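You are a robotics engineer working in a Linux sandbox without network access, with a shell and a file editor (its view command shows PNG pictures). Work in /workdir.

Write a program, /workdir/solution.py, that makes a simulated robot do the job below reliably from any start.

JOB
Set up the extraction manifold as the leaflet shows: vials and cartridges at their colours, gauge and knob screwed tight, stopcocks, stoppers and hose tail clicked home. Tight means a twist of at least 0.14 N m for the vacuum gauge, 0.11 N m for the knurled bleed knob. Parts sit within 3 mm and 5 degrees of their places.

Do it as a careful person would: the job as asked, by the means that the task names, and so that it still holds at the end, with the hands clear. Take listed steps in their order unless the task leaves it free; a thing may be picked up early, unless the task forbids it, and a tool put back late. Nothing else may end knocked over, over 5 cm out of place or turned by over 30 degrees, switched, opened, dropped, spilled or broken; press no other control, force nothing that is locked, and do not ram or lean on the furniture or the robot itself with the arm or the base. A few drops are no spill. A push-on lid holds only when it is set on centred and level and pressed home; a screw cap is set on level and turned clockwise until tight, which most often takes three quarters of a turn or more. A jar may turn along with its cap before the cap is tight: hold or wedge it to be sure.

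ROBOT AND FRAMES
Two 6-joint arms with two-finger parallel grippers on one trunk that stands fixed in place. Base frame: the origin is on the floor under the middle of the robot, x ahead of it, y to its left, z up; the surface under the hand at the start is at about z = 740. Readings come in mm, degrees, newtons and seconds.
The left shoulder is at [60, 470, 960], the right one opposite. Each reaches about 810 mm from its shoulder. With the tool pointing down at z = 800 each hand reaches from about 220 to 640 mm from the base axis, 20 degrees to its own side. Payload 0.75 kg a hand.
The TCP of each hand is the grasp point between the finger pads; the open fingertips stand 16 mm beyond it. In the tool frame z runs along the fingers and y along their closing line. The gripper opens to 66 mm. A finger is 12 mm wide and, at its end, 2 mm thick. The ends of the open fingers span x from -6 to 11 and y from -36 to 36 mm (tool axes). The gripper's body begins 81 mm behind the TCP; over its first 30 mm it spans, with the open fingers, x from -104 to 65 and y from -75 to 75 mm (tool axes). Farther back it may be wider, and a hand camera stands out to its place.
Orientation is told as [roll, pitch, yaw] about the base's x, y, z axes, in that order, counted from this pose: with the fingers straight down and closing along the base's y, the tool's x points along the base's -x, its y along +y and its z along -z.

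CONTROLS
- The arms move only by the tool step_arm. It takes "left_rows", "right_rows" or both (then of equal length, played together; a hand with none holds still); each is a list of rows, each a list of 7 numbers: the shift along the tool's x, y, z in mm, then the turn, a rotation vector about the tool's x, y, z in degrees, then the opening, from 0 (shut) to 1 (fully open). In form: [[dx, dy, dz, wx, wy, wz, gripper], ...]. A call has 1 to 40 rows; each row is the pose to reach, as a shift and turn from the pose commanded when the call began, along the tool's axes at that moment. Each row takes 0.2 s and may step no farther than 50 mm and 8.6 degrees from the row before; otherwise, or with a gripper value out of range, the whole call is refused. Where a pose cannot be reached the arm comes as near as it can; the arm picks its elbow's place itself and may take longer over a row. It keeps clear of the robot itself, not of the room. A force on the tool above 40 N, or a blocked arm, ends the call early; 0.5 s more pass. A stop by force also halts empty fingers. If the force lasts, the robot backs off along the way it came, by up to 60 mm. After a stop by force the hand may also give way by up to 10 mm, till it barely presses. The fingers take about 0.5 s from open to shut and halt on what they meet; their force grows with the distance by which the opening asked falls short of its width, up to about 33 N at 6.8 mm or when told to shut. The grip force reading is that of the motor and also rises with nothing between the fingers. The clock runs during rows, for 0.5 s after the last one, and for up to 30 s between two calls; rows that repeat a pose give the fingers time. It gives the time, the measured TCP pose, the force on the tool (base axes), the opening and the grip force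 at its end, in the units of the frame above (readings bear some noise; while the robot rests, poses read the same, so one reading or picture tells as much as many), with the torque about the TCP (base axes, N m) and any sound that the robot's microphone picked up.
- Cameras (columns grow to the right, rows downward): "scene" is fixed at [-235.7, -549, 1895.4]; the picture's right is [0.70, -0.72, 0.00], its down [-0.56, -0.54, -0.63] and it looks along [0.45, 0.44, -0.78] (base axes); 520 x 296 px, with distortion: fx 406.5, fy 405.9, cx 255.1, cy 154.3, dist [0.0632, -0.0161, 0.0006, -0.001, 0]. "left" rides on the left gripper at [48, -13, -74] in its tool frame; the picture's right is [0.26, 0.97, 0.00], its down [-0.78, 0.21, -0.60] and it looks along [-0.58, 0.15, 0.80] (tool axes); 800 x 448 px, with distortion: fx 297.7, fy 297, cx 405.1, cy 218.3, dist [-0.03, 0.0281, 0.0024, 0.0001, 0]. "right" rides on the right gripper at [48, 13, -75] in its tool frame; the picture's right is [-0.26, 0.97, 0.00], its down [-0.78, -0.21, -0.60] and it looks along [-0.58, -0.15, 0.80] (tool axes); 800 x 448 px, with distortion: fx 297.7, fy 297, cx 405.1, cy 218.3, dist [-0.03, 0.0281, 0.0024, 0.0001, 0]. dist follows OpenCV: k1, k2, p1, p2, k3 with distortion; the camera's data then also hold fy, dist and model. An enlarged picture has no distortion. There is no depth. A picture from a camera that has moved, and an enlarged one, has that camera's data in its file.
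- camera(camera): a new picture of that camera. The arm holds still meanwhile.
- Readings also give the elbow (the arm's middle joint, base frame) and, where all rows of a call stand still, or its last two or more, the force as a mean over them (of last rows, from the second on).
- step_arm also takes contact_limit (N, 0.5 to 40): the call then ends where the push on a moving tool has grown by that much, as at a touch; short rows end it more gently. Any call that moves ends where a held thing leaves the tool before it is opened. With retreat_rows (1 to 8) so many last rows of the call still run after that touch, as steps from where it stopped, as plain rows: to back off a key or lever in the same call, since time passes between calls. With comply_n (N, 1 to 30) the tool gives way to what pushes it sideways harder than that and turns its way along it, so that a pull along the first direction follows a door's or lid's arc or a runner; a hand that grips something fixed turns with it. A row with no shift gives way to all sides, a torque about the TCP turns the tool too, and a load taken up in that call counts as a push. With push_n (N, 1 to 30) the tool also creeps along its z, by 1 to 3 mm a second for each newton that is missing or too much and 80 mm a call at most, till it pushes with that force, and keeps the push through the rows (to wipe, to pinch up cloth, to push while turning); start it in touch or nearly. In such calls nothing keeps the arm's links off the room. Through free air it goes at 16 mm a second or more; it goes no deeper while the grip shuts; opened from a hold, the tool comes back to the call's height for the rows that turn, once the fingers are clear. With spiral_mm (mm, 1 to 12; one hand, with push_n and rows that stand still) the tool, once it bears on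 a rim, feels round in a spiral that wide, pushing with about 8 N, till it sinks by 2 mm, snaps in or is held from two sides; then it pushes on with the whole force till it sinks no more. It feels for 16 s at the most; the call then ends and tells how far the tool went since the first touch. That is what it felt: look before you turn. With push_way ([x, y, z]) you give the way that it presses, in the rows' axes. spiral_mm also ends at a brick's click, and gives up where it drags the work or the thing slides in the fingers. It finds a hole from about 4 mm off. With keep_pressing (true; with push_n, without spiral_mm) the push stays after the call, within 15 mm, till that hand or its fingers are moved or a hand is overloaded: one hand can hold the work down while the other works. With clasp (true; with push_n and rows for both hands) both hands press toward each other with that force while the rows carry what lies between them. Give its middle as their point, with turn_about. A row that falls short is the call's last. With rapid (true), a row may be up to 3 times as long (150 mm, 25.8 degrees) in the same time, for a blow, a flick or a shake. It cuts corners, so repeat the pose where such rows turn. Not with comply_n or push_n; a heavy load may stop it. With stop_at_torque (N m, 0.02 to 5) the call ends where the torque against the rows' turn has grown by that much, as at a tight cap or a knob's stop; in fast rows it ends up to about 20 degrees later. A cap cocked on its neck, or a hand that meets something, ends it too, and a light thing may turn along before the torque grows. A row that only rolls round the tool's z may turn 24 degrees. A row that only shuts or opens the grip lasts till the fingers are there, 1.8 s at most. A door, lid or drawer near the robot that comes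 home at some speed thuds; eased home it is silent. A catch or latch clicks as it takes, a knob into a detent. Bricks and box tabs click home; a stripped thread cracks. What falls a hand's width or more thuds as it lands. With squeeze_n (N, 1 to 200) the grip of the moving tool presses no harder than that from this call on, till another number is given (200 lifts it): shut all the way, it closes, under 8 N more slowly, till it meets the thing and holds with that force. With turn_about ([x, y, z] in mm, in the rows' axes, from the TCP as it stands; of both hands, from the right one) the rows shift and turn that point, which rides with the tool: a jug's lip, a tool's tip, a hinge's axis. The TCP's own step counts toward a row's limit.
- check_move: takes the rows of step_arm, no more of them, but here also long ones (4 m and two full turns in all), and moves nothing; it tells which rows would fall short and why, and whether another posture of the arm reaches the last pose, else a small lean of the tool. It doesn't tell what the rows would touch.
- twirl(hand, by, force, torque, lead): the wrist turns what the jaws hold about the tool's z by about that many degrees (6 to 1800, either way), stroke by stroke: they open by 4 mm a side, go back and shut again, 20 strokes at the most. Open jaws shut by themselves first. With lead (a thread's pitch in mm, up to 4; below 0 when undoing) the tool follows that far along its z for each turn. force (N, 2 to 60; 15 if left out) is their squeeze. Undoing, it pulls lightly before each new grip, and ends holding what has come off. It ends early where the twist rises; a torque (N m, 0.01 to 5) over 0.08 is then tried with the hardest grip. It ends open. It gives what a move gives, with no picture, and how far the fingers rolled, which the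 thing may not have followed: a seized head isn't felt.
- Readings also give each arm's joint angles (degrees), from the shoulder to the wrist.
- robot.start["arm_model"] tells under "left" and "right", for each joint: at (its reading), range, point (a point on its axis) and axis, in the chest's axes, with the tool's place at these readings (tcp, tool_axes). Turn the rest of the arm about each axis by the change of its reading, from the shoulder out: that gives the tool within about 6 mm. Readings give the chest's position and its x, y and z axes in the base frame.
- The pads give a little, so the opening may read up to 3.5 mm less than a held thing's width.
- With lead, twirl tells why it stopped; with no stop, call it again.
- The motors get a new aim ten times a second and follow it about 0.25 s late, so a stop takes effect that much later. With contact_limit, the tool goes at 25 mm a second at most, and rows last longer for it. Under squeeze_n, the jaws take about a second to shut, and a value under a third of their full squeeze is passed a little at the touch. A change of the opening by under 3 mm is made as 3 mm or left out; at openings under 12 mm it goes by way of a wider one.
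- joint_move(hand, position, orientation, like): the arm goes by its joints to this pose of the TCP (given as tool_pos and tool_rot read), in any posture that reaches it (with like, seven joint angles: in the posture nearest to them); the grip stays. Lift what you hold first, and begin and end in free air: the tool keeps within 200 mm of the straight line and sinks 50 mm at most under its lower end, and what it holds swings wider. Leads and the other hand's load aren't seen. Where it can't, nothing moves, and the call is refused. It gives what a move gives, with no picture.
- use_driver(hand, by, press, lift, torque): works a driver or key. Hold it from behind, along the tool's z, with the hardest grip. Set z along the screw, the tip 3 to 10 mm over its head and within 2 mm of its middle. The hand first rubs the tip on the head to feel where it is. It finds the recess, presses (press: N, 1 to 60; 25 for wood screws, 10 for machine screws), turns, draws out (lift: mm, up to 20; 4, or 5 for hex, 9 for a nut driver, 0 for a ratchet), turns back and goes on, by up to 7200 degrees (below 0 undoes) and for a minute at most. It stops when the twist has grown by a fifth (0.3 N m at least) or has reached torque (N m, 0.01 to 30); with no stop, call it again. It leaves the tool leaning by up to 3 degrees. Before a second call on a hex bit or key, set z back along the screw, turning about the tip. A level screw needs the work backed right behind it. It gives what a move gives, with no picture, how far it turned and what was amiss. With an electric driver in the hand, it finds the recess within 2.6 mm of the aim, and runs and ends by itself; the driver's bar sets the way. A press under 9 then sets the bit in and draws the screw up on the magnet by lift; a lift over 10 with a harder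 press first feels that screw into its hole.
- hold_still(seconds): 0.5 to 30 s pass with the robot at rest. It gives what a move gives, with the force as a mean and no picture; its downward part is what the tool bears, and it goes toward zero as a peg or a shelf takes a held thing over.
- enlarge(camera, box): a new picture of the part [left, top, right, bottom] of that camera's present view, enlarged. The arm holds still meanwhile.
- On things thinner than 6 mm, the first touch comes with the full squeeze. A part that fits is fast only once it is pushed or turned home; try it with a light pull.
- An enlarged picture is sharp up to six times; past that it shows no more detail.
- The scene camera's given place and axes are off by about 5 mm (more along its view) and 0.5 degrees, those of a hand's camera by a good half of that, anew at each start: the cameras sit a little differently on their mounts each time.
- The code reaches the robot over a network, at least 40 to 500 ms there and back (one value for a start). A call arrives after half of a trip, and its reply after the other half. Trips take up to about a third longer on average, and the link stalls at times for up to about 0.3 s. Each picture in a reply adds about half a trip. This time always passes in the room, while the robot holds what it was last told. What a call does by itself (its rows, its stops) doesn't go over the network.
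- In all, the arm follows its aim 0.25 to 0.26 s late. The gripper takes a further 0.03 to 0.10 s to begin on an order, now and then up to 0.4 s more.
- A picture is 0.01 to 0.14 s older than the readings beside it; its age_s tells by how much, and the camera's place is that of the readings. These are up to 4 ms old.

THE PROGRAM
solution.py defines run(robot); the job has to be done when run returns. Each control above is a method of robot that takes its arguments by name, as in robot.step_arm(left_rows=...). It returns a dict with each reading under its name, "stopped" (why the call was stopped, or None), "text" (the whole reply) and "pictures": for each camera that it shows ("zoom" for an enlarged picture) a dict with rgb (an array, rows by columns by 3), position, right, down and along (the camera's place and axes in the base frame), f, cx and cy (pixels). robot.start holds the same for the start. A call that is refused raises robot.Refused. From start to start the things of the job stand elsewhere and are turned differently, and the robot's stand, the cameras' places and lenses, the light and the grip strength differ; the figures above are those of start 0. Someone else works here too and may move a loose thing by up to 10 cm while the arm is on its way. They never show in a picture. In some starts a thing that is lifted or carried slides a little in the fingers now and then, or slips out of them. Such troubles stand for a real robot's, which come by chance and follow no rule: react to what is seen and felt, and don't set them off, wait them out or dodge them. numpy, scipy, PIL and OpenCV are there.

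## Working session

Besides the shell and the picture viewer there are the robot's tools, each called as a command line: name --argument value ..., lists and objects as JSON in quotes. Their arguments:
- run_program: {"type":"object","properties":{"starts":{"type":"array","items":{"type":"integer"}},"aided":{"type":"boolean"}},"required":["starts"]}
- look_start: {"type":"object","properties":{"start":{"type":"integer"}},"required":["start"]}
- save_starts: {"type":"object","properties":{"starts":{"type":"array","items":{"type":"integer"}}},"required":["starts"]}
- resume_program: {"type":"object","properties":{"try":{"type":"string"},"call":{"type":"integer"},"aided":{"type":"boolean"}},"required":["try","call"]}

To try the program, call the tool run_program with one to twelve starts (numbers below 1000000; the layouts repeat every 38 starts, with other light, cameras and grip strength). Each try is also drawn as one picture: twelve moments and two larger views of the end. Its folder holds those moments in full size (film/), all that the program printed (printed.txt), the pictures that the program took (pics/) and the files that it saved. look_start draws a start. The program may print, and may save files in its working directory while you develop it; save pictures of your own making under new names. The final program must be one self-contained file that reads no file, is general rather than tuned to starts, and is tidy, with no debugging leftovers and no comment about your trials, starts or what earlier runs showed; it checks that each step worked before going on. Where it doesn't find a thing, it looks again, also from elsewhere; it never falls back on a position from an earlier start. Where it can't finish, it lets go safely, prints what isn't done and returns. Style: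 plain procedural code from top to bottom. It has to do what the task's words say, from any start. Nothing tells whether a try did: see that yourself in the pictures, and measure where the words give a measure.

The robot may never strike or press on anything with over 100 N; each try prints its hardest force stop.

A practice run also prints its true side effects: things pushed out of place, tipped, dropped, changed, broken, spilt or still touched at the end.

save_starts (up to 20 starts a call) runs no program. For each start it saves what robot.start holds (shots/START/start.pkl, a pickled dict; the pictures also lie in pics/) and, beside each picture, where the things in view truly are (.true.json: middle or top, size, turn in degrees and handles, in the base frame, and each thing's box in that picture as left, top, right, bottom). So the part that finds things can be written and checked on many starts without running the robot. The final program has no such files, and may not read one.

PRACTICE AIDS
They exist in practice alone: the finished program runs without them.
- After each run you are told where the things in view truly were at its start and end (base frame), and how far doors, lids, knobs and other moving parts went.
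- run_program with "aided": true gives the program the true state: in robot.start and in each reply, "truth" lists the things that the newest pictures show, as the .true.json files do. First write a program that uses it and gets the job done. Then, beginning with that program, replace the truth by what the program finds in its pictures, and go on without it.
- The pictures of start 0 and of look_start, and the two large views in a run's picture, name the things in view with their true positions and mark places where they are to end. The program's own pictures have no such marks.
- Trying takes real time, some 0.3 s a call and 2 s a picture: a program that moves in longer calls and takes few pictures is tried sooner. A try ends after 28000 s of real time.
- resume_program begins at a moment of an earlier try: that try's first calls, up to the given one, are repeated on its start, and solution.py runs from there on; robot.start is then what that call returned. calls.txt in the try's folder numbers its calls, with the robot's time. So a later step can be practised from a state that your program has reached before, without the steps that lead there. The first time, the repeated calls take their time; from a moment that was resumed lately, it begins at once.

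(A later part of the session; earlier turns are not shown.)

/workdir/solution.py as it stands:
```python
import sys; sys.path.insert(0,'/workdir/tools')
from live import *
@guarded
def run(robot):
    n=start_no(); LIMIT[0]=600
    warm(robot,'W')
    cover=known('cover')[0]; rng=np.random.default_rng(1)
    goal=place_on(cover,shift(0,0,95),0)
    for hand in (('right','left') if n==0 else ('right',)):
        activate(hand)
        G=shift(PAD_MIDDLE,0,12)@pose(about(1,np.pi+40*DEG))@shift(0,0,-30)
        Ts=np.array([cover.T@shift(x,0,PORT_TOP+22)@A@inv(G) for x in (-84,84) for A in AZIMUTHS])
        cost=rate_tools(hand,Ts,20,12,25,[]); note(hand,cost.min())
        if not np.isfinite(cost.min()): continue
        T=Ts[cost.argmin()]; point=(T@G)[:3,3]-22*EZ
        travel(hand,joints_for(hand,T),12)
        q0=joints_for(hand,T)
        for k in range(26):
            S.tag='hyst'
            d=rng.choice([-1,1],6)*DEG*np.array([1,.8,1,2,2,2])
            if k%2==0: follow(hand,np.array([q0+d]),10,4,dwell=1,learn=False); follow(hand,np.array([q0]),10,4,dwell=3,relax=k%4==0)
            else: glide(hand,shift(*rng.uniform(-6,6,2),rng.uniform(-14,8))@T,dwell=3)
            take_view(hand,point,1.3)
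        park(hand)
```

```bash
cd /workdir; cat src/75_grips.py; cat tools/live.py tools/build.py; cat tools/t_plan.py tools/layouts.py
```

```text
# ------------------------------------------------------------------ choosing grips

# Where each thing can be held: a round piece's radius, and its lower and upper end.
HOLDS = {"carrier": [(9, 58, 94)], "cover": [(11.9, 40, 61.5)], "vial": [(14.1, 50, 92)], "cartridge": [(11.1, 22, 78)],
         "stopcock": [(6, 8, 37.5)], "stopper": [(6.5, 8, 24.5)], "hose tail": [(8, .5, 14), (5, 20, 38)],
         "knob": [(12.9, 12.5, 23), (8.9, 0, 12)], "gauge": [(22, 15.6, 36), (8, 0, 15.6)]}
AZIMUTHS = pose(about(2, np.arange(24) * 15 * DEG))
SET_DOWN = {"vial": ["upright", "lying"], "cartridge": ["lying"], "stopcock": ["lying"], "stopper": ["lying"],
            "gauge": ["upright", "lying"], "knob": ["upright", "lying"], "hose tail": ["upright", "leaning"]}
KEYED = ("stopcock", "cover", "carrier")
FINGERTIP, PAD_MIDDLE = 16.5, 1.8
CLOSED_BLADE = np.array([(x, z) for z in np.arange(FINGERTIP, -40, -2.5)
                         for x in np.linspace(-2.7 - .34 * (FINGERTIP - z), 7.2 + .2 * (FINGERTIP - z), 5 + int((FINGERTIP - z) / 6))])


def pad_length(G, radius, low, high):
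    """How long a stretch of a piece's axis lies between the pads when the thing has the pose G in the tool's frame."""
    x, _, z = apply(G, np.arange(low + .25, high, .5)[:, None] * EZ).T
    return .5 * ((z < FINGERTIP - .5) & (z > -12) & (x > -2.7 - .2 * (FINGERTIP - z)) & (x < 7.2 + .15 * (FINGERTIP - z))).sum()


def grips_for(kind):
    """The ways to hold a kind of thing: its poses in the tool's frame, by grip and azimuth, with their costs."""
    name = family(kind)
    if name in S.grips:
        return S.grips[name]
    found = []
    for radius, low, high in HOLDS[name]:
        wider = Record(T=np.eye(4), shape=[p for p in SHAPES[kind] if p.solid and abs(p.points[:, :2]).max() > radius + .6])
        sweep = [side * (radius + wider_by) for side in (-1, 1) for wider_by in (.5, 3.5, 6.5)]
        balls = np.vstack([hand_balls(2 * radius + 1), *[np.insert(CLOSED_BLADE, [1, 2], [y, 0], 1) for y in sweep]])
        azimuths = AZIMUTHS if name in KEYED else AZIMUTHS[:1]
        for tilt in np.arange(-6, 7) * 10 if kind in PLATES else np.arange(-15, 19) * 10:
            alike = []
            for depth in (1.5, 4, 8, 14) if abs(tilt % 180 - 90) < 70 else (8,):
                for height in np.linspace(low + 3, high - 3, 2 + int(min(high - low, 36) / 7)):
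                    G = shift(PAD_MIDDLE, 0, FINGERTIP - depth) @ pose(about(1, np.pi + tilt * DEG)) @ shift(0, 0, -height)
                    length = pad_length(G, radius, low, high)
                    palm = apply(G, [[0, 0, 0], [0, 0, HEIGHT[kind]]])[:, 2].min()
                    if length >= 6 and palm > -62 and all(norm(G[:3, 3] - other[:3, 3]) > 3 for other in alike):
                        alike.append(G)
                        room = clearance(apply(inv(G @ azimuths), balls[:, :3]), balls[:, 3], [wider] * bool(wider.shape), -1e3)
                        cost = 14 / length + 1.2 / (depth * abs(np.cos(tilt * DEG)) * .5 + depth * .5 + 1) + (radius < HOLDS[name][0][0])
                        cost = np.where(room > 1.2, cost + (name == "stopcock") * np.maximum(3 - room, 0), np.inf)
                        if np.isfinite(cost).any():
                            found.append((G @ AZIMUTHS, cost + np.zeros(24), radius, tilt, height))
    S.grips[name] = Record(**dict(zip(("G", "cost", "radius", "tilt", "height"), map(np.array, zip(*found)))))
    return S.grips[name]


def opening_for(radius):
    return min(FULL_OPENING, 2 * (radius + (4 if S.cramped else 7)))


def stand_off(kind, G):
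    """How far the hand must draw back from a grip to be clear of the thing."""
    ends = apply(G, [[0, 0, 0], [0, 0, HEIGHT[kind]]])[..., 2].min(-1)
    return np.clip(FINGERTIP + 12 + HOLDS[family(kind)][0][0] * np.hypot(G[..., 0, 2], G[..., 1, 2]) - ends, 32, 100)


def rate_tools(hand, T, back, opening, lift, but):
    """Costs of tool poses T (n x 4 x 4) that the hand must reach from so far back and from above; inf where it can't."""
    cost, balls, slack = np.full(len(T), np.inf), hand_balls(opening), 1. * S.cramped
    good = np.flatnonzero((balls[:, :3] @ T[:, 2, :3].T + T[:, 2, 3] - balls[:, 3:] * 1.15).min(0) > TABLE + .2 - slack)
    good = good[leeway(backward(hand, T[good])) > 0]
    T, back = T[good], np.broadcast_to(back, len(cost))[good]
    q = joints_for(hand, np.stack([T, T @ pose(p=-back[:, None] * EZ), shift(0, 0, lift) @ T]))
    free = leeway(q).min(0)
    keep = (free > 3 * DEG) & (abs(q - q[0]).max((0, 2)) < 50 * DEG)
    good, q, free = good[keep], q[:, keep], free[keep]
    if len(good):
        fingers, body = room_at(hand, q[0], but, opening, False, True)
        keep = (fingers > -slack) & (body > 3 - slack)
        good, q, free, fingers, body = good[keep], q[:, keep], free[keep], fingers[keep], body[keep]
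    if len(good):
        away = np.minimum(*[np.minimum(*room_at(hand, stop, but, opening, False, True)) for stop in q[1:]])
        stretch = np.maximum(45 * DEG - q[:, :, 2].min(0), 0) / (13 * DEG)
        cost[good] = np.where(away > 3 - 2 * slack, 3 / (fingers + 2) + 10 / (body + 1) + 8 / (abs(away) + 1) + stretch ** 2
                              + (np.maximum(14 * DEG - free, 0) / (8 * DEG)) ** 2 + (q[0, :, 3] / 2) ** 2, np.inf)
    return cost


def rate_grips(thing, poses, hand, allowed, lift=25.):
    """Costs (pose, grip, azimuth) of a hand's having the thing at the poses, with those grips that are allowed."""
    grips = grips_for(thing.kind)
    cost = np.full((len(poses), *grips.cost.shape), np.inf)
    for radius in set(grips.radius):
        chosen = np.broadcast_to(allowed, grips.cost.shape) & (grips.radius == radius)[:, None]
        T = poses[:, None] @ inv(grips.G[chosen])
        back = np.tile(stand_off(thing.kind, grips.G[chosen]), len(poses))
        cost[:, chosen] = rate_tools(hand, T.reshape(-1, 4, 4), back, opening_for(radius), lift, [thing]).reshape(T.shape[:2])
    return cost


def place_on(plate, at, sunk, lift=25., mode=None, cost=0.):
    """A place for a thing: its pose on a plate (None: in the base frame), how deep it goes in, and from how high."""
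    return Record(plate=plate, at=at, sunk=sunk, lift=lift, mode=mode, cost=cost)


def pose_at(place):
    return place.plate.T @ place.at if place.plate else place.at


def free_holes(thing):
    """The places for a thing in those holes of the tray that are empty."""
    tray = known("tray")[0]
    holes = [place_on(tray, shift(x, y, TRAY_TOP) @ mode.T, mode.sunk, 25, mode)
             for mode in RESTS[thing.kind] if mode.sunk for x, y in TRAY_HOLES]
    others = [t for t in S.things if t.kind in RESTS and t is not thing]
    holes = [hole for hole in holes if not any(within(t, pose_at(hole)[:2, 3], 12) for t in others)]
    return sorted(holes, key=lambda hole: norm(pose_at(hole)[:3, 3] - SHOULDER["left"]))


def free_spots(thing, count):
    """Some places for a thing on bare spots of the table and the tray."""
    spots = S.random.uniform(*BENCH, (6000, 2))
    ring = spots[:, None] + np.r_[[[0, 0]], CIRCLE[::3], CIRCLE[::6] / 2] * (HEIGHT[thing.kind] / 2 + 16)
    tray = known("tray")[0]
    on_tray = within(tray, ring, -2).all(1)
    floor = np.where(on_tray, tray.T[2, 3] + TRAY_TOP, TABLE)
    level_ground = look_up(S.table_top, (spots[:, None] + CIRCLE[::4] * (HEIGHT[thing.kind] / 2 + 30) - BENCH[0]) / 4, 0).all(1)
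    X = np.concatenate([ring, np.broadcast_to(floor[:, None, None] + 5, (*ring.shape[:2], 1))], 2)
    room = clearance(X, 0, obstacles(thing), 0)
    apart = np.max([norm(spots - SHOULDER[h][:2]) for h in HANDS], 0)
    good = np.flatnonzero((on_tray | level_ground) & (room > 4))
    good = good[np.argsort(apart[good] + S.random.uniform(0, 160, len(good)))[:count]]
    modes = [m for m in RESTS[thing.kind] if m.name in SET_DOWN[family(thing.kind)]]
    return [place_on(None, level(*spots[k], floor[k], S.random.uniform(0, 2 * np.pi)) @ mode.T, 0, 25, mode,
                     (mode.name != "upright") * 2 + on_tray[k] * 1.5)
            for k in good for mode in [modes[S.random.integers(len(modes))]]]


def plan(thing, goal):
    """The next move on a thing's way to its goal; if there is none, with the fingers opened less and less room to spare."""
    for S.cramped in (False, True):
        move = best_move(thing, goal)
        if move:
            return move
    raise Trouble(f"no grip for the {thing.kind}")


def best_move(thing, goal):
    """The hand, its grip, and the place to take a thing to next."""
    grips, keyed = grips_for(thing.kind), thing.kind in KEYED
    tilt = grips.tilt[:, None]
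    setting = np.where(abs(tilt) <= 70, (tilt / 45) ** 2 + .5 * (tilt < 0), np.inf)
    blind = 2.5 * (thing.kind == "stopcock") * (apply(grips.G, [0, -12, 18])[..., 0] < 5)  # the camera can't see the handle

    def any_way_round(cost):
        return cost if keyed else cost.min(-1, keepdims=True)

    take = {h: grips.cost + rate_grips(thing, thing.T[None], h, np.isfinite(grips.cost))[0] for h in HANDS}
    deliver = {h: setting + blind + any_way_round(rate_grips(thing, pose_at(goal)[None], h, np.isfinite(setting), goal.lift)[0])
               for h in HANDS}
    for hand, G in thing.tried:
        take[hand] += 2 * np.exp(-(norm(gap(G, grips.G)[..., 3:]) / .4) ** 2)
    moves = [(cost.min(), h, cost, goal) for h in HANDS for cost in [take[h] + deliver[h]]]
    if not all(np.isfinite(list(costs.values())).any() for costs in (take, deliver)):
        note("no grip", thing.kind, np.min(list(take.values())), np.min(list(deliver.values())))
        return None

    def by_way_of(stops):
        poses = np.array([pose_at(stop) for stop in stops])
        tools = {h: rate_grips(thing, poses, h, np.isfinite(np.minimum(take[h], deliver[h])).any(1, keepdims=True)) for h in HANDS}
        for k, stop in enumerate(stops):
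            for a in range(24 if keyed and stop.plate else 1):
                there = {h: np.roll(tools[h][k], a, -1) for h in HANDS}
                rest = min(30 + norm(poses[k, :2, 3] - pose_at(goal)[:2, 3]) / 50, *[(grips.cost + deliver[h] + there[h]).min() for h in HANDS])
                for h in HANDS:
                    cost = take[h] + any_way_round(there[h]) + (setting if stop.plate else 0)
                    yield cost.min() + stop.cost + rest + 1, h, cost, Record(**{**vars(stop), "at": stop.at @ AZIMUTHS[a]})

    for worth, count in ((9, 0), (16, 20), (24, 60)) if thing.kind in RESTS else ():
        if min(m[0] for m in moves) > worth:
            stops = free_spots(thing, count) if count else free_holes(thing)[:3] + [Record(**{**vars(goal), "cost": 2})] * keyed
            moves += by_way_of(stops) if stops else []
    total, hand, cost, place = min(moves, key=lambda m: m[0])
    if not np.isfinite(total):
        return None
    k, a = np.unravel_index(cost.argmin(), cost.shape)
    note("plan", thing.kind, hand, "tilt", grips.tilt[k], "height", grips.height[k], "grip", grips.cost[k, a], "take", take[hand][k, a], "total", total,
         "direct", min(m[0] for m in moves[:2]), place is not goal and (place.mode and place.mode.name, pose_at(place)[:3, 3].round()))
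    return Record(hand=hand, G=grips.G[k, a], radius=grips.radius[k], place=place)
"""dev harness for live experiments"""
import sys; sys.path.insert(0,'/workdir/tools')
from lib import *
import lib, resource
LIMIT=[5000]; LOG=[]; ECHO[0]=False
class Rec:
    def __init__(s,robot): s.r=robot; s.start=robot.start; s.Refused=robot.Refused
    def __getattr__(s,k):
        def f(**kw):
            t=time.time(); r=getattr(s.r,k)(**kw)
            LOG.append((k,kw,{a:b for a,b in r.items() if a!='pictures'},time.time()-t)); CLOCK[0]=r.get('time_s',CLOCK[0])
            x=' | '.join(l for l in r.get('text','').split('\n') if l and not l.startswith(('left_','right_','chest','truth','time_s','left joints allow','right joints allow','stops so far')))
            if CLOCK[0]>LIMIT[0]: raise RuntimeError('dev time limit')
            if x and k not in('camera','enlarge'): note('   >>',len(LOG),k,x[:400])
            return r
        return f
def save(**extra): pickle.dump(dict(log=LOG,**extra),open('log.pkl','wb'))
def extra_text(r): return ' | '.join(l for l in r['text'].split('\n') if not l.startswith(('left_','right_','chest','truth')))
ALL=[]
_take=take_view
def _logged(*a,**k):
    v=_take(*a,**k); v.n=len(ALL); v.tag=getattr(S,'tag',''); v.truth=LOG[-1][2].get('truth')
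    d={a:b for a,b in v.__dict__.items() if a not in('rgb','hidden','maps','blank')}; os.makedirs('views',exist_ok=True); cv2.imwrite(f'views/{v.n}.png',np.dstack([v.rgb,v.blank]),[cv2.IMWRITE_PNG_COMPRESSION,1]); d['T']={id(t):(t.kind,t.T) for t in S.things}; d['held']=S.held[v.hand] and (S.held[v.hand].thing.kind,S.held[v.hand].grip); d['t']=CLOCK[0]; d['call']=len(LOG); ALL.append(d); return v
lib.take_view=take_view=_logged
def dump(**extra):
    st={k:v for k,v in S.__dict__.items() if k not in('robot','views','likeness')}
    pickle.dump(dict(log=LOG,views=ALL,state=st,kept=[v.n for v in S.views],truth=S.robot.start.get('truth'),**extra),open('log.pkl','wb'))
def truth_of(name): return [o for o in S.robot.start['truth'] if name in o['name']]

def all_truth():
    T={}
    for r in [S.robot.start]+[l[2] for l in LOG]:
        for o in r.get('truth') or []: T[(o['name'],*o['centre'])]=o
    return list(T.values())
def guarded(fn):
    import traceback
    def run(robot):
        try: fn(Rec(robot))
        except Exception: print("".join(traceback.format_exc().splitlines(True)[-1:])); note(traceback.format_exc())
        print('cpu',round(time.process_time()),'calls',len(LOG),'MB',resource.getrusage(0).ru_maxrss//1000); dump()
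    return run
def start_no(): return int(os.getcwd().split('start')[-1])
def warm(robot,run):
    begin(robot)
    st=pickle.load(open(f'/workdir/runs/{run}_start{start_no()}/log.pkl','rb'))['state']
    for k in('errors','things','sightings','calibrated','doubt','unknown','table_top'): setattr(S,k,st[k])
    for h in HANDS: learn_colours(h,st['gain'][h])
    for t in S.things: t.shape=SHAPES[t.kind] if t.kind in SHAPES else t.shape; t.tried=[]; t.home=None; t.sure=t.fast=t.handle_seen=False; t.turned=0.
MOCK='/tmp/m_start' in os.getcwd()
def save_warm(name='W'):
    os.makedirs(f'/workdir/runs/{name}_start{start_no()}',exist_ok=True)
    pickle.dump(dict(state={k:v for k,v in S.__dict__.items() if k not in('robot','views','likeness')},views=[],kept=[],truth=None),open(f'/workdir/runs/{name}_start{start_no()}/log.pkl','wb'))
"""dev: src/*.py -> one tidy file; usage build.py [out]"""
import ast, glob, sys, builtins, re
src=''.join(open(f).read() for f in sorted(glob.glob('/workdir/src/[0-9]*.py')))
def strip(src):
    lines=src.split('\n'); tree=ast.parse(src); drop=set()
    for n in ast.walk(tree):
        if isinstance(n,ast.Expr) and isinstance(n.value,ast.Call) and getattr(n.value.func,'id','') in('note','probe'): drop|=set(range(n.lineno-1,n.end_lineno))
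    drop|={k for k,l in enumerate(lines) if l.rstrip().endswith('#dev') or l.strip().startswith('S.tag =')}
    return '\n'.join(l for k,l in enumerate(lines) if k not in drop)
src=strip(src); tree=ast.parse(src); lines=src.split('\n')
for f in [n for n in ast.walk(tree) if isinstance(n,ast.FunctionDef)]:
    loads={n.id for n in ast.walk(f) if isinstance(n,ast.Name) and isinstance(n.ctx,ast.Load)}
    for n in ast.walk(f):
        if isinstance(n,ast.Assign) and len(n.targets)==1 and getattr(n.targets[0],'id','')=='reply' and 'reply' not in loads:
            lines[n.lineno-1]=lines[n.lineno-1].replace('reply = ','',1)
src='\n'.join(lines); tree=ast.parse(src)
top={n.name for n in tree.body if isinstance(n,(ast.FunctionDef,ast.ClassDef))}
for n in tree.body:
    if isinstance(n,ast.Assign): top|={m.id for t in n.targets for m in ast.walk(t) if isinstance(m,ast.Name)}
    if isinstance(n,(ast.Import,ast.ImportFrom)): top|={(a.asname or a.name) for a in n.names}
used={n.id for n in ast.walk(tree) if isinstance(n,ast.Name) and isinstance(n.ctx,ast.Load)}
print('unused top:',sorted(top-used-{'run'}))
for f in tree.body:
    loads={n.id for n in ast.walk(f) if isinstance(n,ast.Name) and isinstance(n.ctx,ast.Load)}
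    stores={n.id for n in ast.walk(f) if isinstance(n,ast.Name) and not isinstance(n.ctx,ast.Load)}|{n.arg for n in ast.walk(f) if isinstance(n,ast.arg)}|{n.name for n in ast.walk(f) if isinstance(n,(ast.FunctionDef,ast.ExceptHandler)) and n is not f}
    if loads-stores-top-set(dir(builtins)): print('UNDEFINED',getattr(f,'name',f.lineno),loads-stores-top-set(dir(builtins)))
    if isinstance(f,ast.FunctionDef):
        if stores-loads-{'_',None}: print('unused local',f.name,stores-loads-{'_',None})
        if stores&top: print('shadows',f.name,stores&top)
attrs={n.attr for n in ast.walk(tree) if isinstance(n,ast.Attribute) and isinstance(n.ctx,ast.Load)}|{n.args[1].value for n in ast.walk(tree) if isinstance(n,ast.Call) and getattr(n.func,'id','') in('getattr','hasattr') and isinstance(n.args[1],ast.Constant)}
made={n.attr for n in ast.walk(tree) if isinstance(n,ast.Attribute) and not isinstance(n.ctx,ast.Load)}|{k.arg for n in ast.walk(tree) if isinstance(n,ast.Call) and getattr(n.func,'id','')=='Record' for k in n.keywords}
print('unread fields:',made-attrs-{None})
out=sys.argv[1] if len(sys.argv)>1 else '/workdir/solution.py'
open(out,'w').write(src); print(out,len(src.split('\n')),'lines; longest',max(map(len,src.split('\n'))))
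import sys; sys.path.insert(0,'/workdir/tools')
from lib import *
import lib
from layouts import layout
def from_truth(n):
    restore('W_start0'); S.errors={h:np.zeros(15) for h in HANDS}; keep=[t for t in S.things if t.kind=='leaflet']; S.things=[]
    for o in layout(n):
        w=o['name'].split(); k=next((k for k in SHAPES if all(x in w for x in k.split())),None)
        if 'gauge' in w: k='gauge'
        if k is None: print('?',o['name']); continue
        c=np.array(o['centre']); yaw=o['yaw']*DEG; z=o['foot_top_z'][0]
        if k in PLATES: S.things.append(Record(kind=k,shape=SHAPES[k],T=level(*c[:2],740,yaw)@shift(-54*(k=='chamber'),0,0)))
        elif k in RESTS:
            modes=[m for m in RESTS[k] if (m.name in('lying',))==(o['tilt']>45)]
            m=next((m for m in modes if bool(m.sunk)==(745<z<754)),modes[0])
            S.things.append(Record(kind=k,shape=SHAPES[k],T=level(*c[:2],758 if z>745 else 740,yaw if o['tilt']>45 else S.random.uniform(0,6))@m.T,mode=m))
    return S.things
def play(verbose=True):
    for h in HANDS: S.q[h]=joints_for(h,pose(about(2,SIDE[h]*.5)@TOOL_DOWN,PARKING[h]))
    done=[]
    for t in S.things: t.tried=[]
    for step in seats():
        for kind,g in sorted(step,key=lambda s:-min(norm(pose_at(s[1])[:3,3]-SHOULDER[h]) for h in HANDS)):
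            t=next((t for t in known(kind) if not any(t is d for d in done)),None)
            if t is None: continue
            done.append(t)
            for n in range(5):
                t0=time.time()
                try: m=plan(t,g)
                except Trouble as e: print('   !!!!',t.kind,e,getattr(t,'mode',Record(name='')).name,t.T[:3,3]); break
                if time.time()-t0>4: print('     ',round(time.time()-t0,1),'s')
                t.T=pose_at(m.place); t.mode=m.place.mode or Record(name='port')
                if m.place is g: break
            t.T=pose_at(g)
if __name__=='__main__':
    for n in sys.argv[1:]:
        restore(f'W_start{n}'); S.grips={}; S.load=dict.fromkeys(HANDS,0.); print('=====',n); play()
import sys; sys.path.insert(0,'/workdir/tools')
from lib import *
def layout(n):
    T={}
    for f in sorted(glob.glob(f'/workdir/shots/{n}/pics/*.true.json')):
        j=json.load(open(f))
        for o in (j if isinstance(j,list) else j.get('things',[])): T[(o['name'],*o['centre'])]=o
    return list(T.values())
if __name__=='__main__':
    print(layout(0)[0])
    for n in range(38):
        L=layout(n); c=[o for o in L if 'chamber' in o['name']][0]
        T=level(*c['centre'][:2],740,c['yaw']*DEG if 'yaw' in c else c['turn']*DEG)@shift(-54,0,0)
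        s=f"{n:2d} {T[0,3]:.0f},{T[1,3]:4.0f} yaw {yaw_of(T)/DEG:4.0f} "
        for k,p in [*STUDS.items(),('p-',(-84,0)),('p+',(84,0))]:
            X=apply(T,[*p,0]); s+=f" {k[:2]} "+'/'.join(f"{norm((X-SHOULDER[h])[:2]):.0f}" for h in HANDS)
        for k in('carrier','cover'):
            for o in L:
                if k in o['name']: s+=f" {k[:2]} {norm((np.array(o['centre'])-SHOULDER['left'])[:2]):.0f}"
        s+=' | '+' '.join(o['name'].split()[-1][:5]+str(o['tilt']) for o in L if o['tilt']>10)
        print(s)
```

```bash
cd /workdir; cat src/65_room.py src/72_parts.py
```

```text
# ------------------------------------------------------------------ keeping clear

FAR, TIP_BALLS = 60., 64
HAND_BODY = np.array([*[(x, y, -97, 17) for x in (-14, 18) for y in range(-60, 61, 20)],
                      *[(x, y, z, 19) for x in (-45, -68, -91) for y in (-10, 10) for z in (-100, -130)],
                      (48, -13, -82, 17), (48, 13, -82, 17), (30, 0, -110, 22),
                      (0, 0, -130, 42), (0, 0, -165, 42), (0, 0, -200, 38)], float)
STAND = Record(T=np.eye(4), shape=[block(600, 1400, 0, 835, (-115, 0)),
                                   *[block(300, 200, 835, 915, (10, y)) for y in (-470, 470)],
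                                   *[drum(None, (70, 915), (70, 1000), at=(60, y)) for y in (-470, 470)]])
WALL = Record(T=np.eye(4), shape=[block(200, 3000, 0, 1300, (980, 0))])


@lru_cache(64)
def hand_balls(width):
    """Balls (x, y, z, radius) that cover the gripper, in the tool's frame."""
    balls = []
    for z in (16.5, 11, 4, -4, -13, -24, -36, -46, -57, -68, -79):
        x0, x1, y0, y1 = (np.interp(-z, [-16.5, 38, 46, 57, 68, 80], sizes) for sizes in (
            [-2.7, -21.3, -24, -26, -28, -28], [7.2, 18, 26, 34, 28, 26], [0, 5, 6, 6, 6, 6], [1.7, 25.7, 28, 31, 33, 33]))
        section = lattice(x1 - x0, y1 - y0, 3 if z > -10 else 4, 2, ((x0 + x1) / 2, (width + y0 + y1) / 2))
        balls += [(x, side * y, z, 0) for x, y in section for side in (-1, 1)]
    return np.vstack([balls, HAND_BODY])


def thing_balls(thing):
    """Balls that cover a thing, in its own frame."""
    balls = []
    for p in thing.shape:
        if p.solid and p.round:
            radius = min(p.half[0], p.half[2] + 3)
            rim = CIRCLE[::6] * (p.half[0] - radius) if p.half[0] > radius + 1 else np.zeros((1, 2))
            balls += [(*(p.middle[:2] + at), z, radius) for at in rim for z in np.linspace(p.low, p.high, 2 + int(p.half[2] / 8))]
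        elif p.solid:
            outline = lattice(*2 * p.half[:2], *(2 + p.half[:2] // 8).astype(int), p.middle[:2], rim=True)
            balls += [(*at, z, 0) for at in outline for z in (p.low, p.high)]
    return np.array(balls)


def distance_to(thing, X):
    """Signed distance from points (n x 3) to a thing."""
    X = apply(inv(thing.T), X).astype(np.float32)
    least = np.full(len(X), 1e3, np.float32)
    for p in thing.shape:
        if p.solid:
            x, y, z = abs(X - p.middle.astype(np.float32)).T
            if p.round:
                flat = np.hypot(x, y) - p.half[0]
            else:
                x, y = x - p.half[0], y - p.half[1]
                flat = np.hypot(x.clip(0), y.clip(0)) + np.maximum(x, y).clip(None, 0)
            z = z - p.half[2]
            least = np.minimum(least, np.hypot(flat.clip(0), z.clip(0)) + np.maximum(flat, z).clip(None, 0))
    return least


def bounds(thing):
    least, most = np.min([p.least for p in thing.shape], 0), np.max([p.most for p in thing.shape], 0)
    middle, half = apply(thing.T, (least + most) / 2), abs(thing.T[:3, :3]) @ (most - least) / 2
    return middle - half, middle + half


def clearance(X, radii, things, floor=TABLE):
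    """For each set of balls (n x m x 3), its least distance from the things and the table, up to FAR."""
    radii = np.broadcast_to(np.float32(radii), X.shape[1])
    X = np.ascontiguousarray(np.moveaxis(X, 2, 0), np.float32)
    lowest, highest = (X - radii).min(2).T, (X + radii).max(2).T
    least = np.minimum(lowest[:, 2] - floor, FAR)
    for thing in things:
        low, high = np.float32(bounds(thing))
        sets = np.flatnonzero(np.maximum(low - highest, lowest - high).max(1) < least)
        Y = X[:, sets]
        apart = (abs(Y - (low + high)[:, None, None] / 2) - (high - low)[:, None, None] / 2).max(0) - radii
        near = apart < least[sets, None]
        if near.any():
            apart[~near] = FAR
            apart[near] = distance_to(thing, Y[:, near].T) - radii[near.nonzero()[1]]
            least[sets] = np.minimum(least[sets], apart.min(1))
    return least


def obstacles(*but):
    held = [h.thing for h in S.held.values() if h]
    return [t for t in [STAND, WALL, *S.unknown, *S.things] if not any(t is b for b in [*but, *held])]


def arm_balls(hand, q, width=None, laden=True):
    """Balls that cover the forearm, the hand and what it holds: their middles (n x m x 3) and radii."""
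    balls = hand_balls(S.width[hand] if width is None else width)
    held = S.held[hand]
    if held and laden:
        own = thing_balls(held.thing)
        balls = np.vstack([balls, np.c_[apply(held.grip, own[:, :3]), own[:, 3]]])
    points, _, T = chain(hand, q + joint_errors(hand, q))
    share = np.linspace(0, .85, 6)[:, None]
    forearm = points[:, 2:3] * (1 - share) + points[:, 3:4] * share
    return np.concatenate([apply(T, balls[:, :3]), forearm], 1), np.r_[balls[:, 3], np.full(6, 36.)]


def room_at(hand, q, but=(), width=None, laden=True, split=False):
    """How much room the arm has at each of the joint angles q (n x 6); if split, the fingertips and the rest."""
    X, radii = arm_balls(hand, q, width, laden)
    things = obstacles(*but)
    tips, room = clearance(X[:, :TIP_BALLS], 0, things), clearance(X[:, TIP_BALLS:], radii[TIP_BALLS:], things)
    X, radii = X[:, ::4], radii[::4]
    points = chain(hand, q)[0]
    upper, offset = (points[:, 2] - points[:, 1])[:, None], X[:, :-2] - points[:, 1:2]
    share = np.clip(dot(offset, upper) / dot(upper, upper), 0, 1)[..., None]
    room = np.minimum(room, (norm(offset - share * upper) - radii[:-2]).min(1) - 45)
    Y, others = arm_balls(OTHER[hand], S.q[OTHER[hand]][None])
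    Y, others = Y[0, ::5], others[::5]
    if not split and (np.maximum(Y.min(0) - X.max((0, 1)), X.min((0, 1)) - Y.max(0)) < 200).all():
        apart = np.sqrt(np.maximum(dot(X, X)[..., None] + dot(Y, Y) - 2 * X @ Y.T, 0)) - radii[:, None] - others
        room = np.minimum(room, apart.min((1, 2)) - 40)
    return (tips, room) if split else np.minimum(tips, room)


def raised(hand, q, height):
    """Joint angles with the tool up to so much higher, drawn in toward the shoulder where it must be."""
    T = forward(hand, q)
    inward = unit((SHOULDER[hand] - T[:3, 3]) * [1, 1, 0])
    for up, back in ((1, 0), (1, .3), (1, .6), (.6, .6), (.3, .6)):
        higher = backward(hand, shift(*height * (up * EZ + back * inward)) @ T)
        if leeway(higher) > 0:
            return higher
    return q


def find_way(hand, goal, width, margin=22.):
    """Waypoints through free air from where the arm is to the goal."""
    start = S.q[hand]
    ends = room_at(hand, np.array([start, goal]), width=width)
    tips = true_tool(hand, np.array([start, goal]))[:, :3, 3]
    cruising = TABLE + (0 if S.held[hand] else 130)  # an empty hand passes over all that may have been moved

    def free(a, b):
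        q = np.linspace(a, b, 3 + int(abs(b - a) @ [20, 20, 16, 9, 9, 5]))
        path = true_tool(hand, q)[:, None, :3, 3]
        if (path[:, 0, 2] < np.minimum(cruising, (tips[:, 2] - 20 + norm((path - tips)[..., :2])).min(1))).any():
            return False
        return (room_at(hand, q, width=width) >= np.minimum(margin, (ends - 2.5 + .2 * norm(path - tips)).min(1))).all()

    if free(start, goal):
        return [goal]
    for height in (50, 110, 180, 260):
        first, last = raised(hand, start, height), raised(hand, goal, height)
        for way in ([start, first, goal], [start, last, goal], [start, first, last, goal]):
            if all(free(a, b) for a, b in zip(way[:-1], way[1:])):
                return way[1:]
    trees = [[[start]], [[goal]]]
    for turn_number in range(400):
        tree, other = trees[turn_number % 2], trees[1 - turn_number % 2]
        lure = np.clip((start + goal) / 2 + S.random.normal(size=6) * [.5, .5, .4, .5, .5, .9] - [0, .3, 0, 0, 0, 0], JOINT_LOW, JOINT_HIGH)
        branch = min(tree, key=lambda b: norm(b[-1] - lure))
        step = branch[-1] + (lure - branch[-1]) * min(1, S.random.uniform(.15, .8) / norm(lure - branch[-1]))
        if free(branch[-1], step):
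            tree.append(branch + [step])
            meeting = min(other, key=lambda b: norm(b[-1] - step))
            if free(step, meeting[-1]):
                way = tree[-1] + meeting[::-1]
                return (way[::-1] if turn_number % 2 else way)[1:]
    raise Trouble(f"no free way for the {hand} arm")


def travel(hand, goal, opening=None, **pace):
    if leeway(goal) < -3 * DEG:
        raise Trouble(f"out of the {hand} arm's reach")
    resync(hand)
    reply = follow(hand, np.array(find_way(hand, goal, max(S.width[hand], opening or 0))), opening=opening, **pace)
    if reply["stopped"]:
        raise Trouble(f"the {hand} arm was stopped on its way: {reply['stopped']}")


# ------------------------------------------------------------------ keeping track of the parts

SEARCH_ORDER = ["gauge", "knob", "cartridge", "vial", "stopcock", "stopper", "hose tail"]
ZONES = {"left": [(330, 260), (500, 300), (480, 520), (300, 720), (480, 740)],
         "right": [(300, -60), (470, 0), (620, -60), (620, -270), (460, -330), (290, -310)]}


def parked(hand):
    return norm(tool(hand)[:3, 3] - PARKING[hand]) < 40


def activate(hand):
    """Gets the other arm out of the way."""
    if not parked(OTHER[hand]):
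        park(OTHER[hand])


def nearest_hand(point):
    """The hand that is at work, if it can look at the point closely; else the nearer one."""
    distance = {h: norm((point - SHOULDER[h])[:2]) + 90 * parked(h) for h in HANDS}
    return min(HANDS, key=distance.get)


def overlook(hand, spots, distances=(300, 380)):
    activate(hand)
    views = []
    for spot in spots:
        view = view_point(hand, np.array([*spot, TABLE + 30]), distances, 1.8, [v.sight for v in views[-2:]], 55, S.things, 42)
        views += [view] if view else []
    return views


def close_views(point, count=2, zoom=3.5, but=(), distances=(170, 240), best=25):
    first = nearest_hand(point)
    for hand in (first, OTHER[first]):
        activate(hand)
        views = []
        for _ in range(count):
            view = view_point(hand, point, distances, zoom, [v.sight for v in views], 62, but, best)
            views += [view] if view else []
        if views:
            return views
    return []


def find_leaflet(views):
    """Puts the leaflet's stand among the things to keep clear of."""
    probes = [(stuff, weight, z + TABLE, points) for stuff, weight, z, points in PATTERNS["leaflet"]]
    fits = []
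    for x, y, yaw, _ in vote(views, probes, np.array([[560, -300], [880, 560.]]), 5, np.arange(-130, -49, 3) * DEG, 3, 40):
        T = level(x, y, TABLE + 132.3, yaw) @ pose(LEAFLET_LEAN)
        fits.append(fit_shape(views, [camera_of(v) for v in views], SHAPES["leaflet"], T, spread(T, [25, 25, 2], [1, 1, 5]), (30, 16, 8, 4, 3), 3))
    best = max(fits, key=lambda f: f.share * f.counts.sum() ** .3)
    note("leaflet", best.share, best.counts, best.T[:3, 3], best.T[:3, 2])
    if best.share > .4:
        S.things.append(Record(kind="leaflet", T=best.T, shape=SHAPES["leaflet"]))
    return best.share > .4


def table_top(views):
    """A map of the bench, in cells of 4 mm, that tells where the table's top is."""
    looks = (layer_map(views, "table", TABLE, BENCH[0], 4, (175, 378))[0] > .5).astype(np.uint8)
    _, labels, areas, _ = cv2.connectedComponentsWithStats(cv2.morphologyEx(looks, cv2.MORPH_OPEN, np.ones((5, 5), np.uint8)))
    large = (areas[labels, 4] > 600) & (labels > 0)
    return cv2.fillConvexPoly(0 * looks, cv2.convexHull(cv2.findNonZero(large.astype(np.uint8))), 1)


def take_fit(thing, fit):
    thing.T, thing.mode, thing.handle_seen = fit.T, fit.mode, getattr(fit, "handle_seen", False)
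    note("seen", thing.kind, fit.mode and fit.mode.name, fit.rating, middle_of(thing).round(), round(angle_between(fit.T[:3, 2], EZ) / DEG))


def inspect(kind, point, everywhere, thing=None):
    """The fit of a part to close views of a place, or None if it isn't there; thing is the part as it was last known."""
    tall, but = HEIGHT[kind] > 50, [thing] * bool(thing)
    views = close_views(point, 2, 2.2 if tall else 3.5, but, best=52 if tall and point[2] > TABLE + 35 else 30)
    if not views:
        return None
    fits = seek_part(kind, views, point[:2] + [[-36], [36]], but, everywhere, 2)
    if thing:
        fit = fit_part(kind, thing.T, [masked(v, things_before(v, thing)) for v in views], (5, 5, 3), (5, 5, 15))
        fit.mode, fit.rating = thing.mode, fit.rating + .02
        fits = sorted(fits + [fit], key=lambda f: -f.rating)
    note("  inspect", kind, point.round(), [(f.mode and f.mode.name, round(float(f.rating), 2)) for f in fits[:3]])
    return fits[0] if fits and fits[0].rating > .48 else None


def missing():
    kinds = sorted(RESTS, key=lambda kind: SEARCH_ORDER.index(family(kind)))
    return [kind for kind in kinds if len(known(kind)) < PART_COUNTS[kind]]


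def collect_parts(views, region, sure, everywhere=False):
    """Adds the missing parts that the views show; fits that are rated under sure get a close look."""
    maps, doubtful = {}, []

    def vacant(fit):
        middle = apply(fit.T, [0, 0, HEIGHT[fit.kind] / 2])
        return fit.kind in missing() and not any(within(t, middle[:2], 3) for t in S.things if t.kind in RESTS)

    def add(fit, kind):
        S.things.append(new_thing(kind))
        take_fit(S.things[-1], fit)

    for kind in missing():
        for fit in seek_part(kind, views, region, everywhere=everywhere, tries=4 + PART_COUNTS[kind], maps=maps):
            fit.kind = kind
            if fit.rating > sure and vacant(fit):
                add(fit, kind)
            elif fit.rating > .17:
                doubtful.append(fit)
    tried = []
    for fit in sorted(doubtful, key=lambda f: -f.rating):
        point = apply(fit.T, [0, 0, HEIGHT[fit.kind] / 2])
        earlier = [p for kind, p in tried if kind == fit.kind]
        if vacant(fit) and len(earlier) < 2 + PART_COUNTS[fit.kind] and all(norm(p - point) > 25 for p in earlier):
            tried.append((fit.kind, point))
            closer = inspect(fit.kind, point, everywhere)
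            if closer:
                add(closer, fit.kind)


def search(near=None):
    """Looks for the missing parts: first near a place, then all over the bench."""
    for attempt in range(0 if near is not None else 2, 5):
        if not missing():
            return
        if attempt < 2:
            size = 130 + 110 * attempt
            spots = near[:2] + CIRCLE[S.random.integers(9)::12 - 3 * attempt] * size * .5
            views, region = overlook(nearest_hand(near), spots, (260, 340)), np.clip(near[:2] + [[-size], [size]], *BENCH)
        else:
            views = [v for h in HANDS for v in overlook(h, ZONES[h] + S.random.normal(0, 35, (len(ZONES[h]), 2)), (260, 340))]
            region = BENCH
        collect_parts(views, region, .7, near is not None and attempt != 2)


def survey():
    """Finds all things, and learns on the way where the hands and cameras truly are."""
    find_plates()
    far_views = []
    for hand, count in (("left", 12), ("right", 10)):
        activate(hand)
        calibrate_arm(hand, count)
        S.views += overlook(hand, ZONES[hand])
        for y in (110 * SIDE[hand], 280 * SIDE[hand]):
            far_views.append(view_point(hand, np.array([700., 170 + y, 880]), (380, 480), 1, steepest=75, but=S.unknown))
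    S.calibrated = True
    recalibrate()
    if find_leaflet([v for v in far_views if v]):
        S.unknown[0].shape.pop()
    S.unknown[0].shape[0] = block(700, 2000, 0, TABLE + 95, (540, 0))
    S.table_top = table_top(S.views)
    collect_parts(S.views, BENCH, .55)
    S.views = []
    search()
    if not missing():
        S.unknown[0].shape.pop(0)
        S.unknown = [t for t in S.unknown if t.shape]
```

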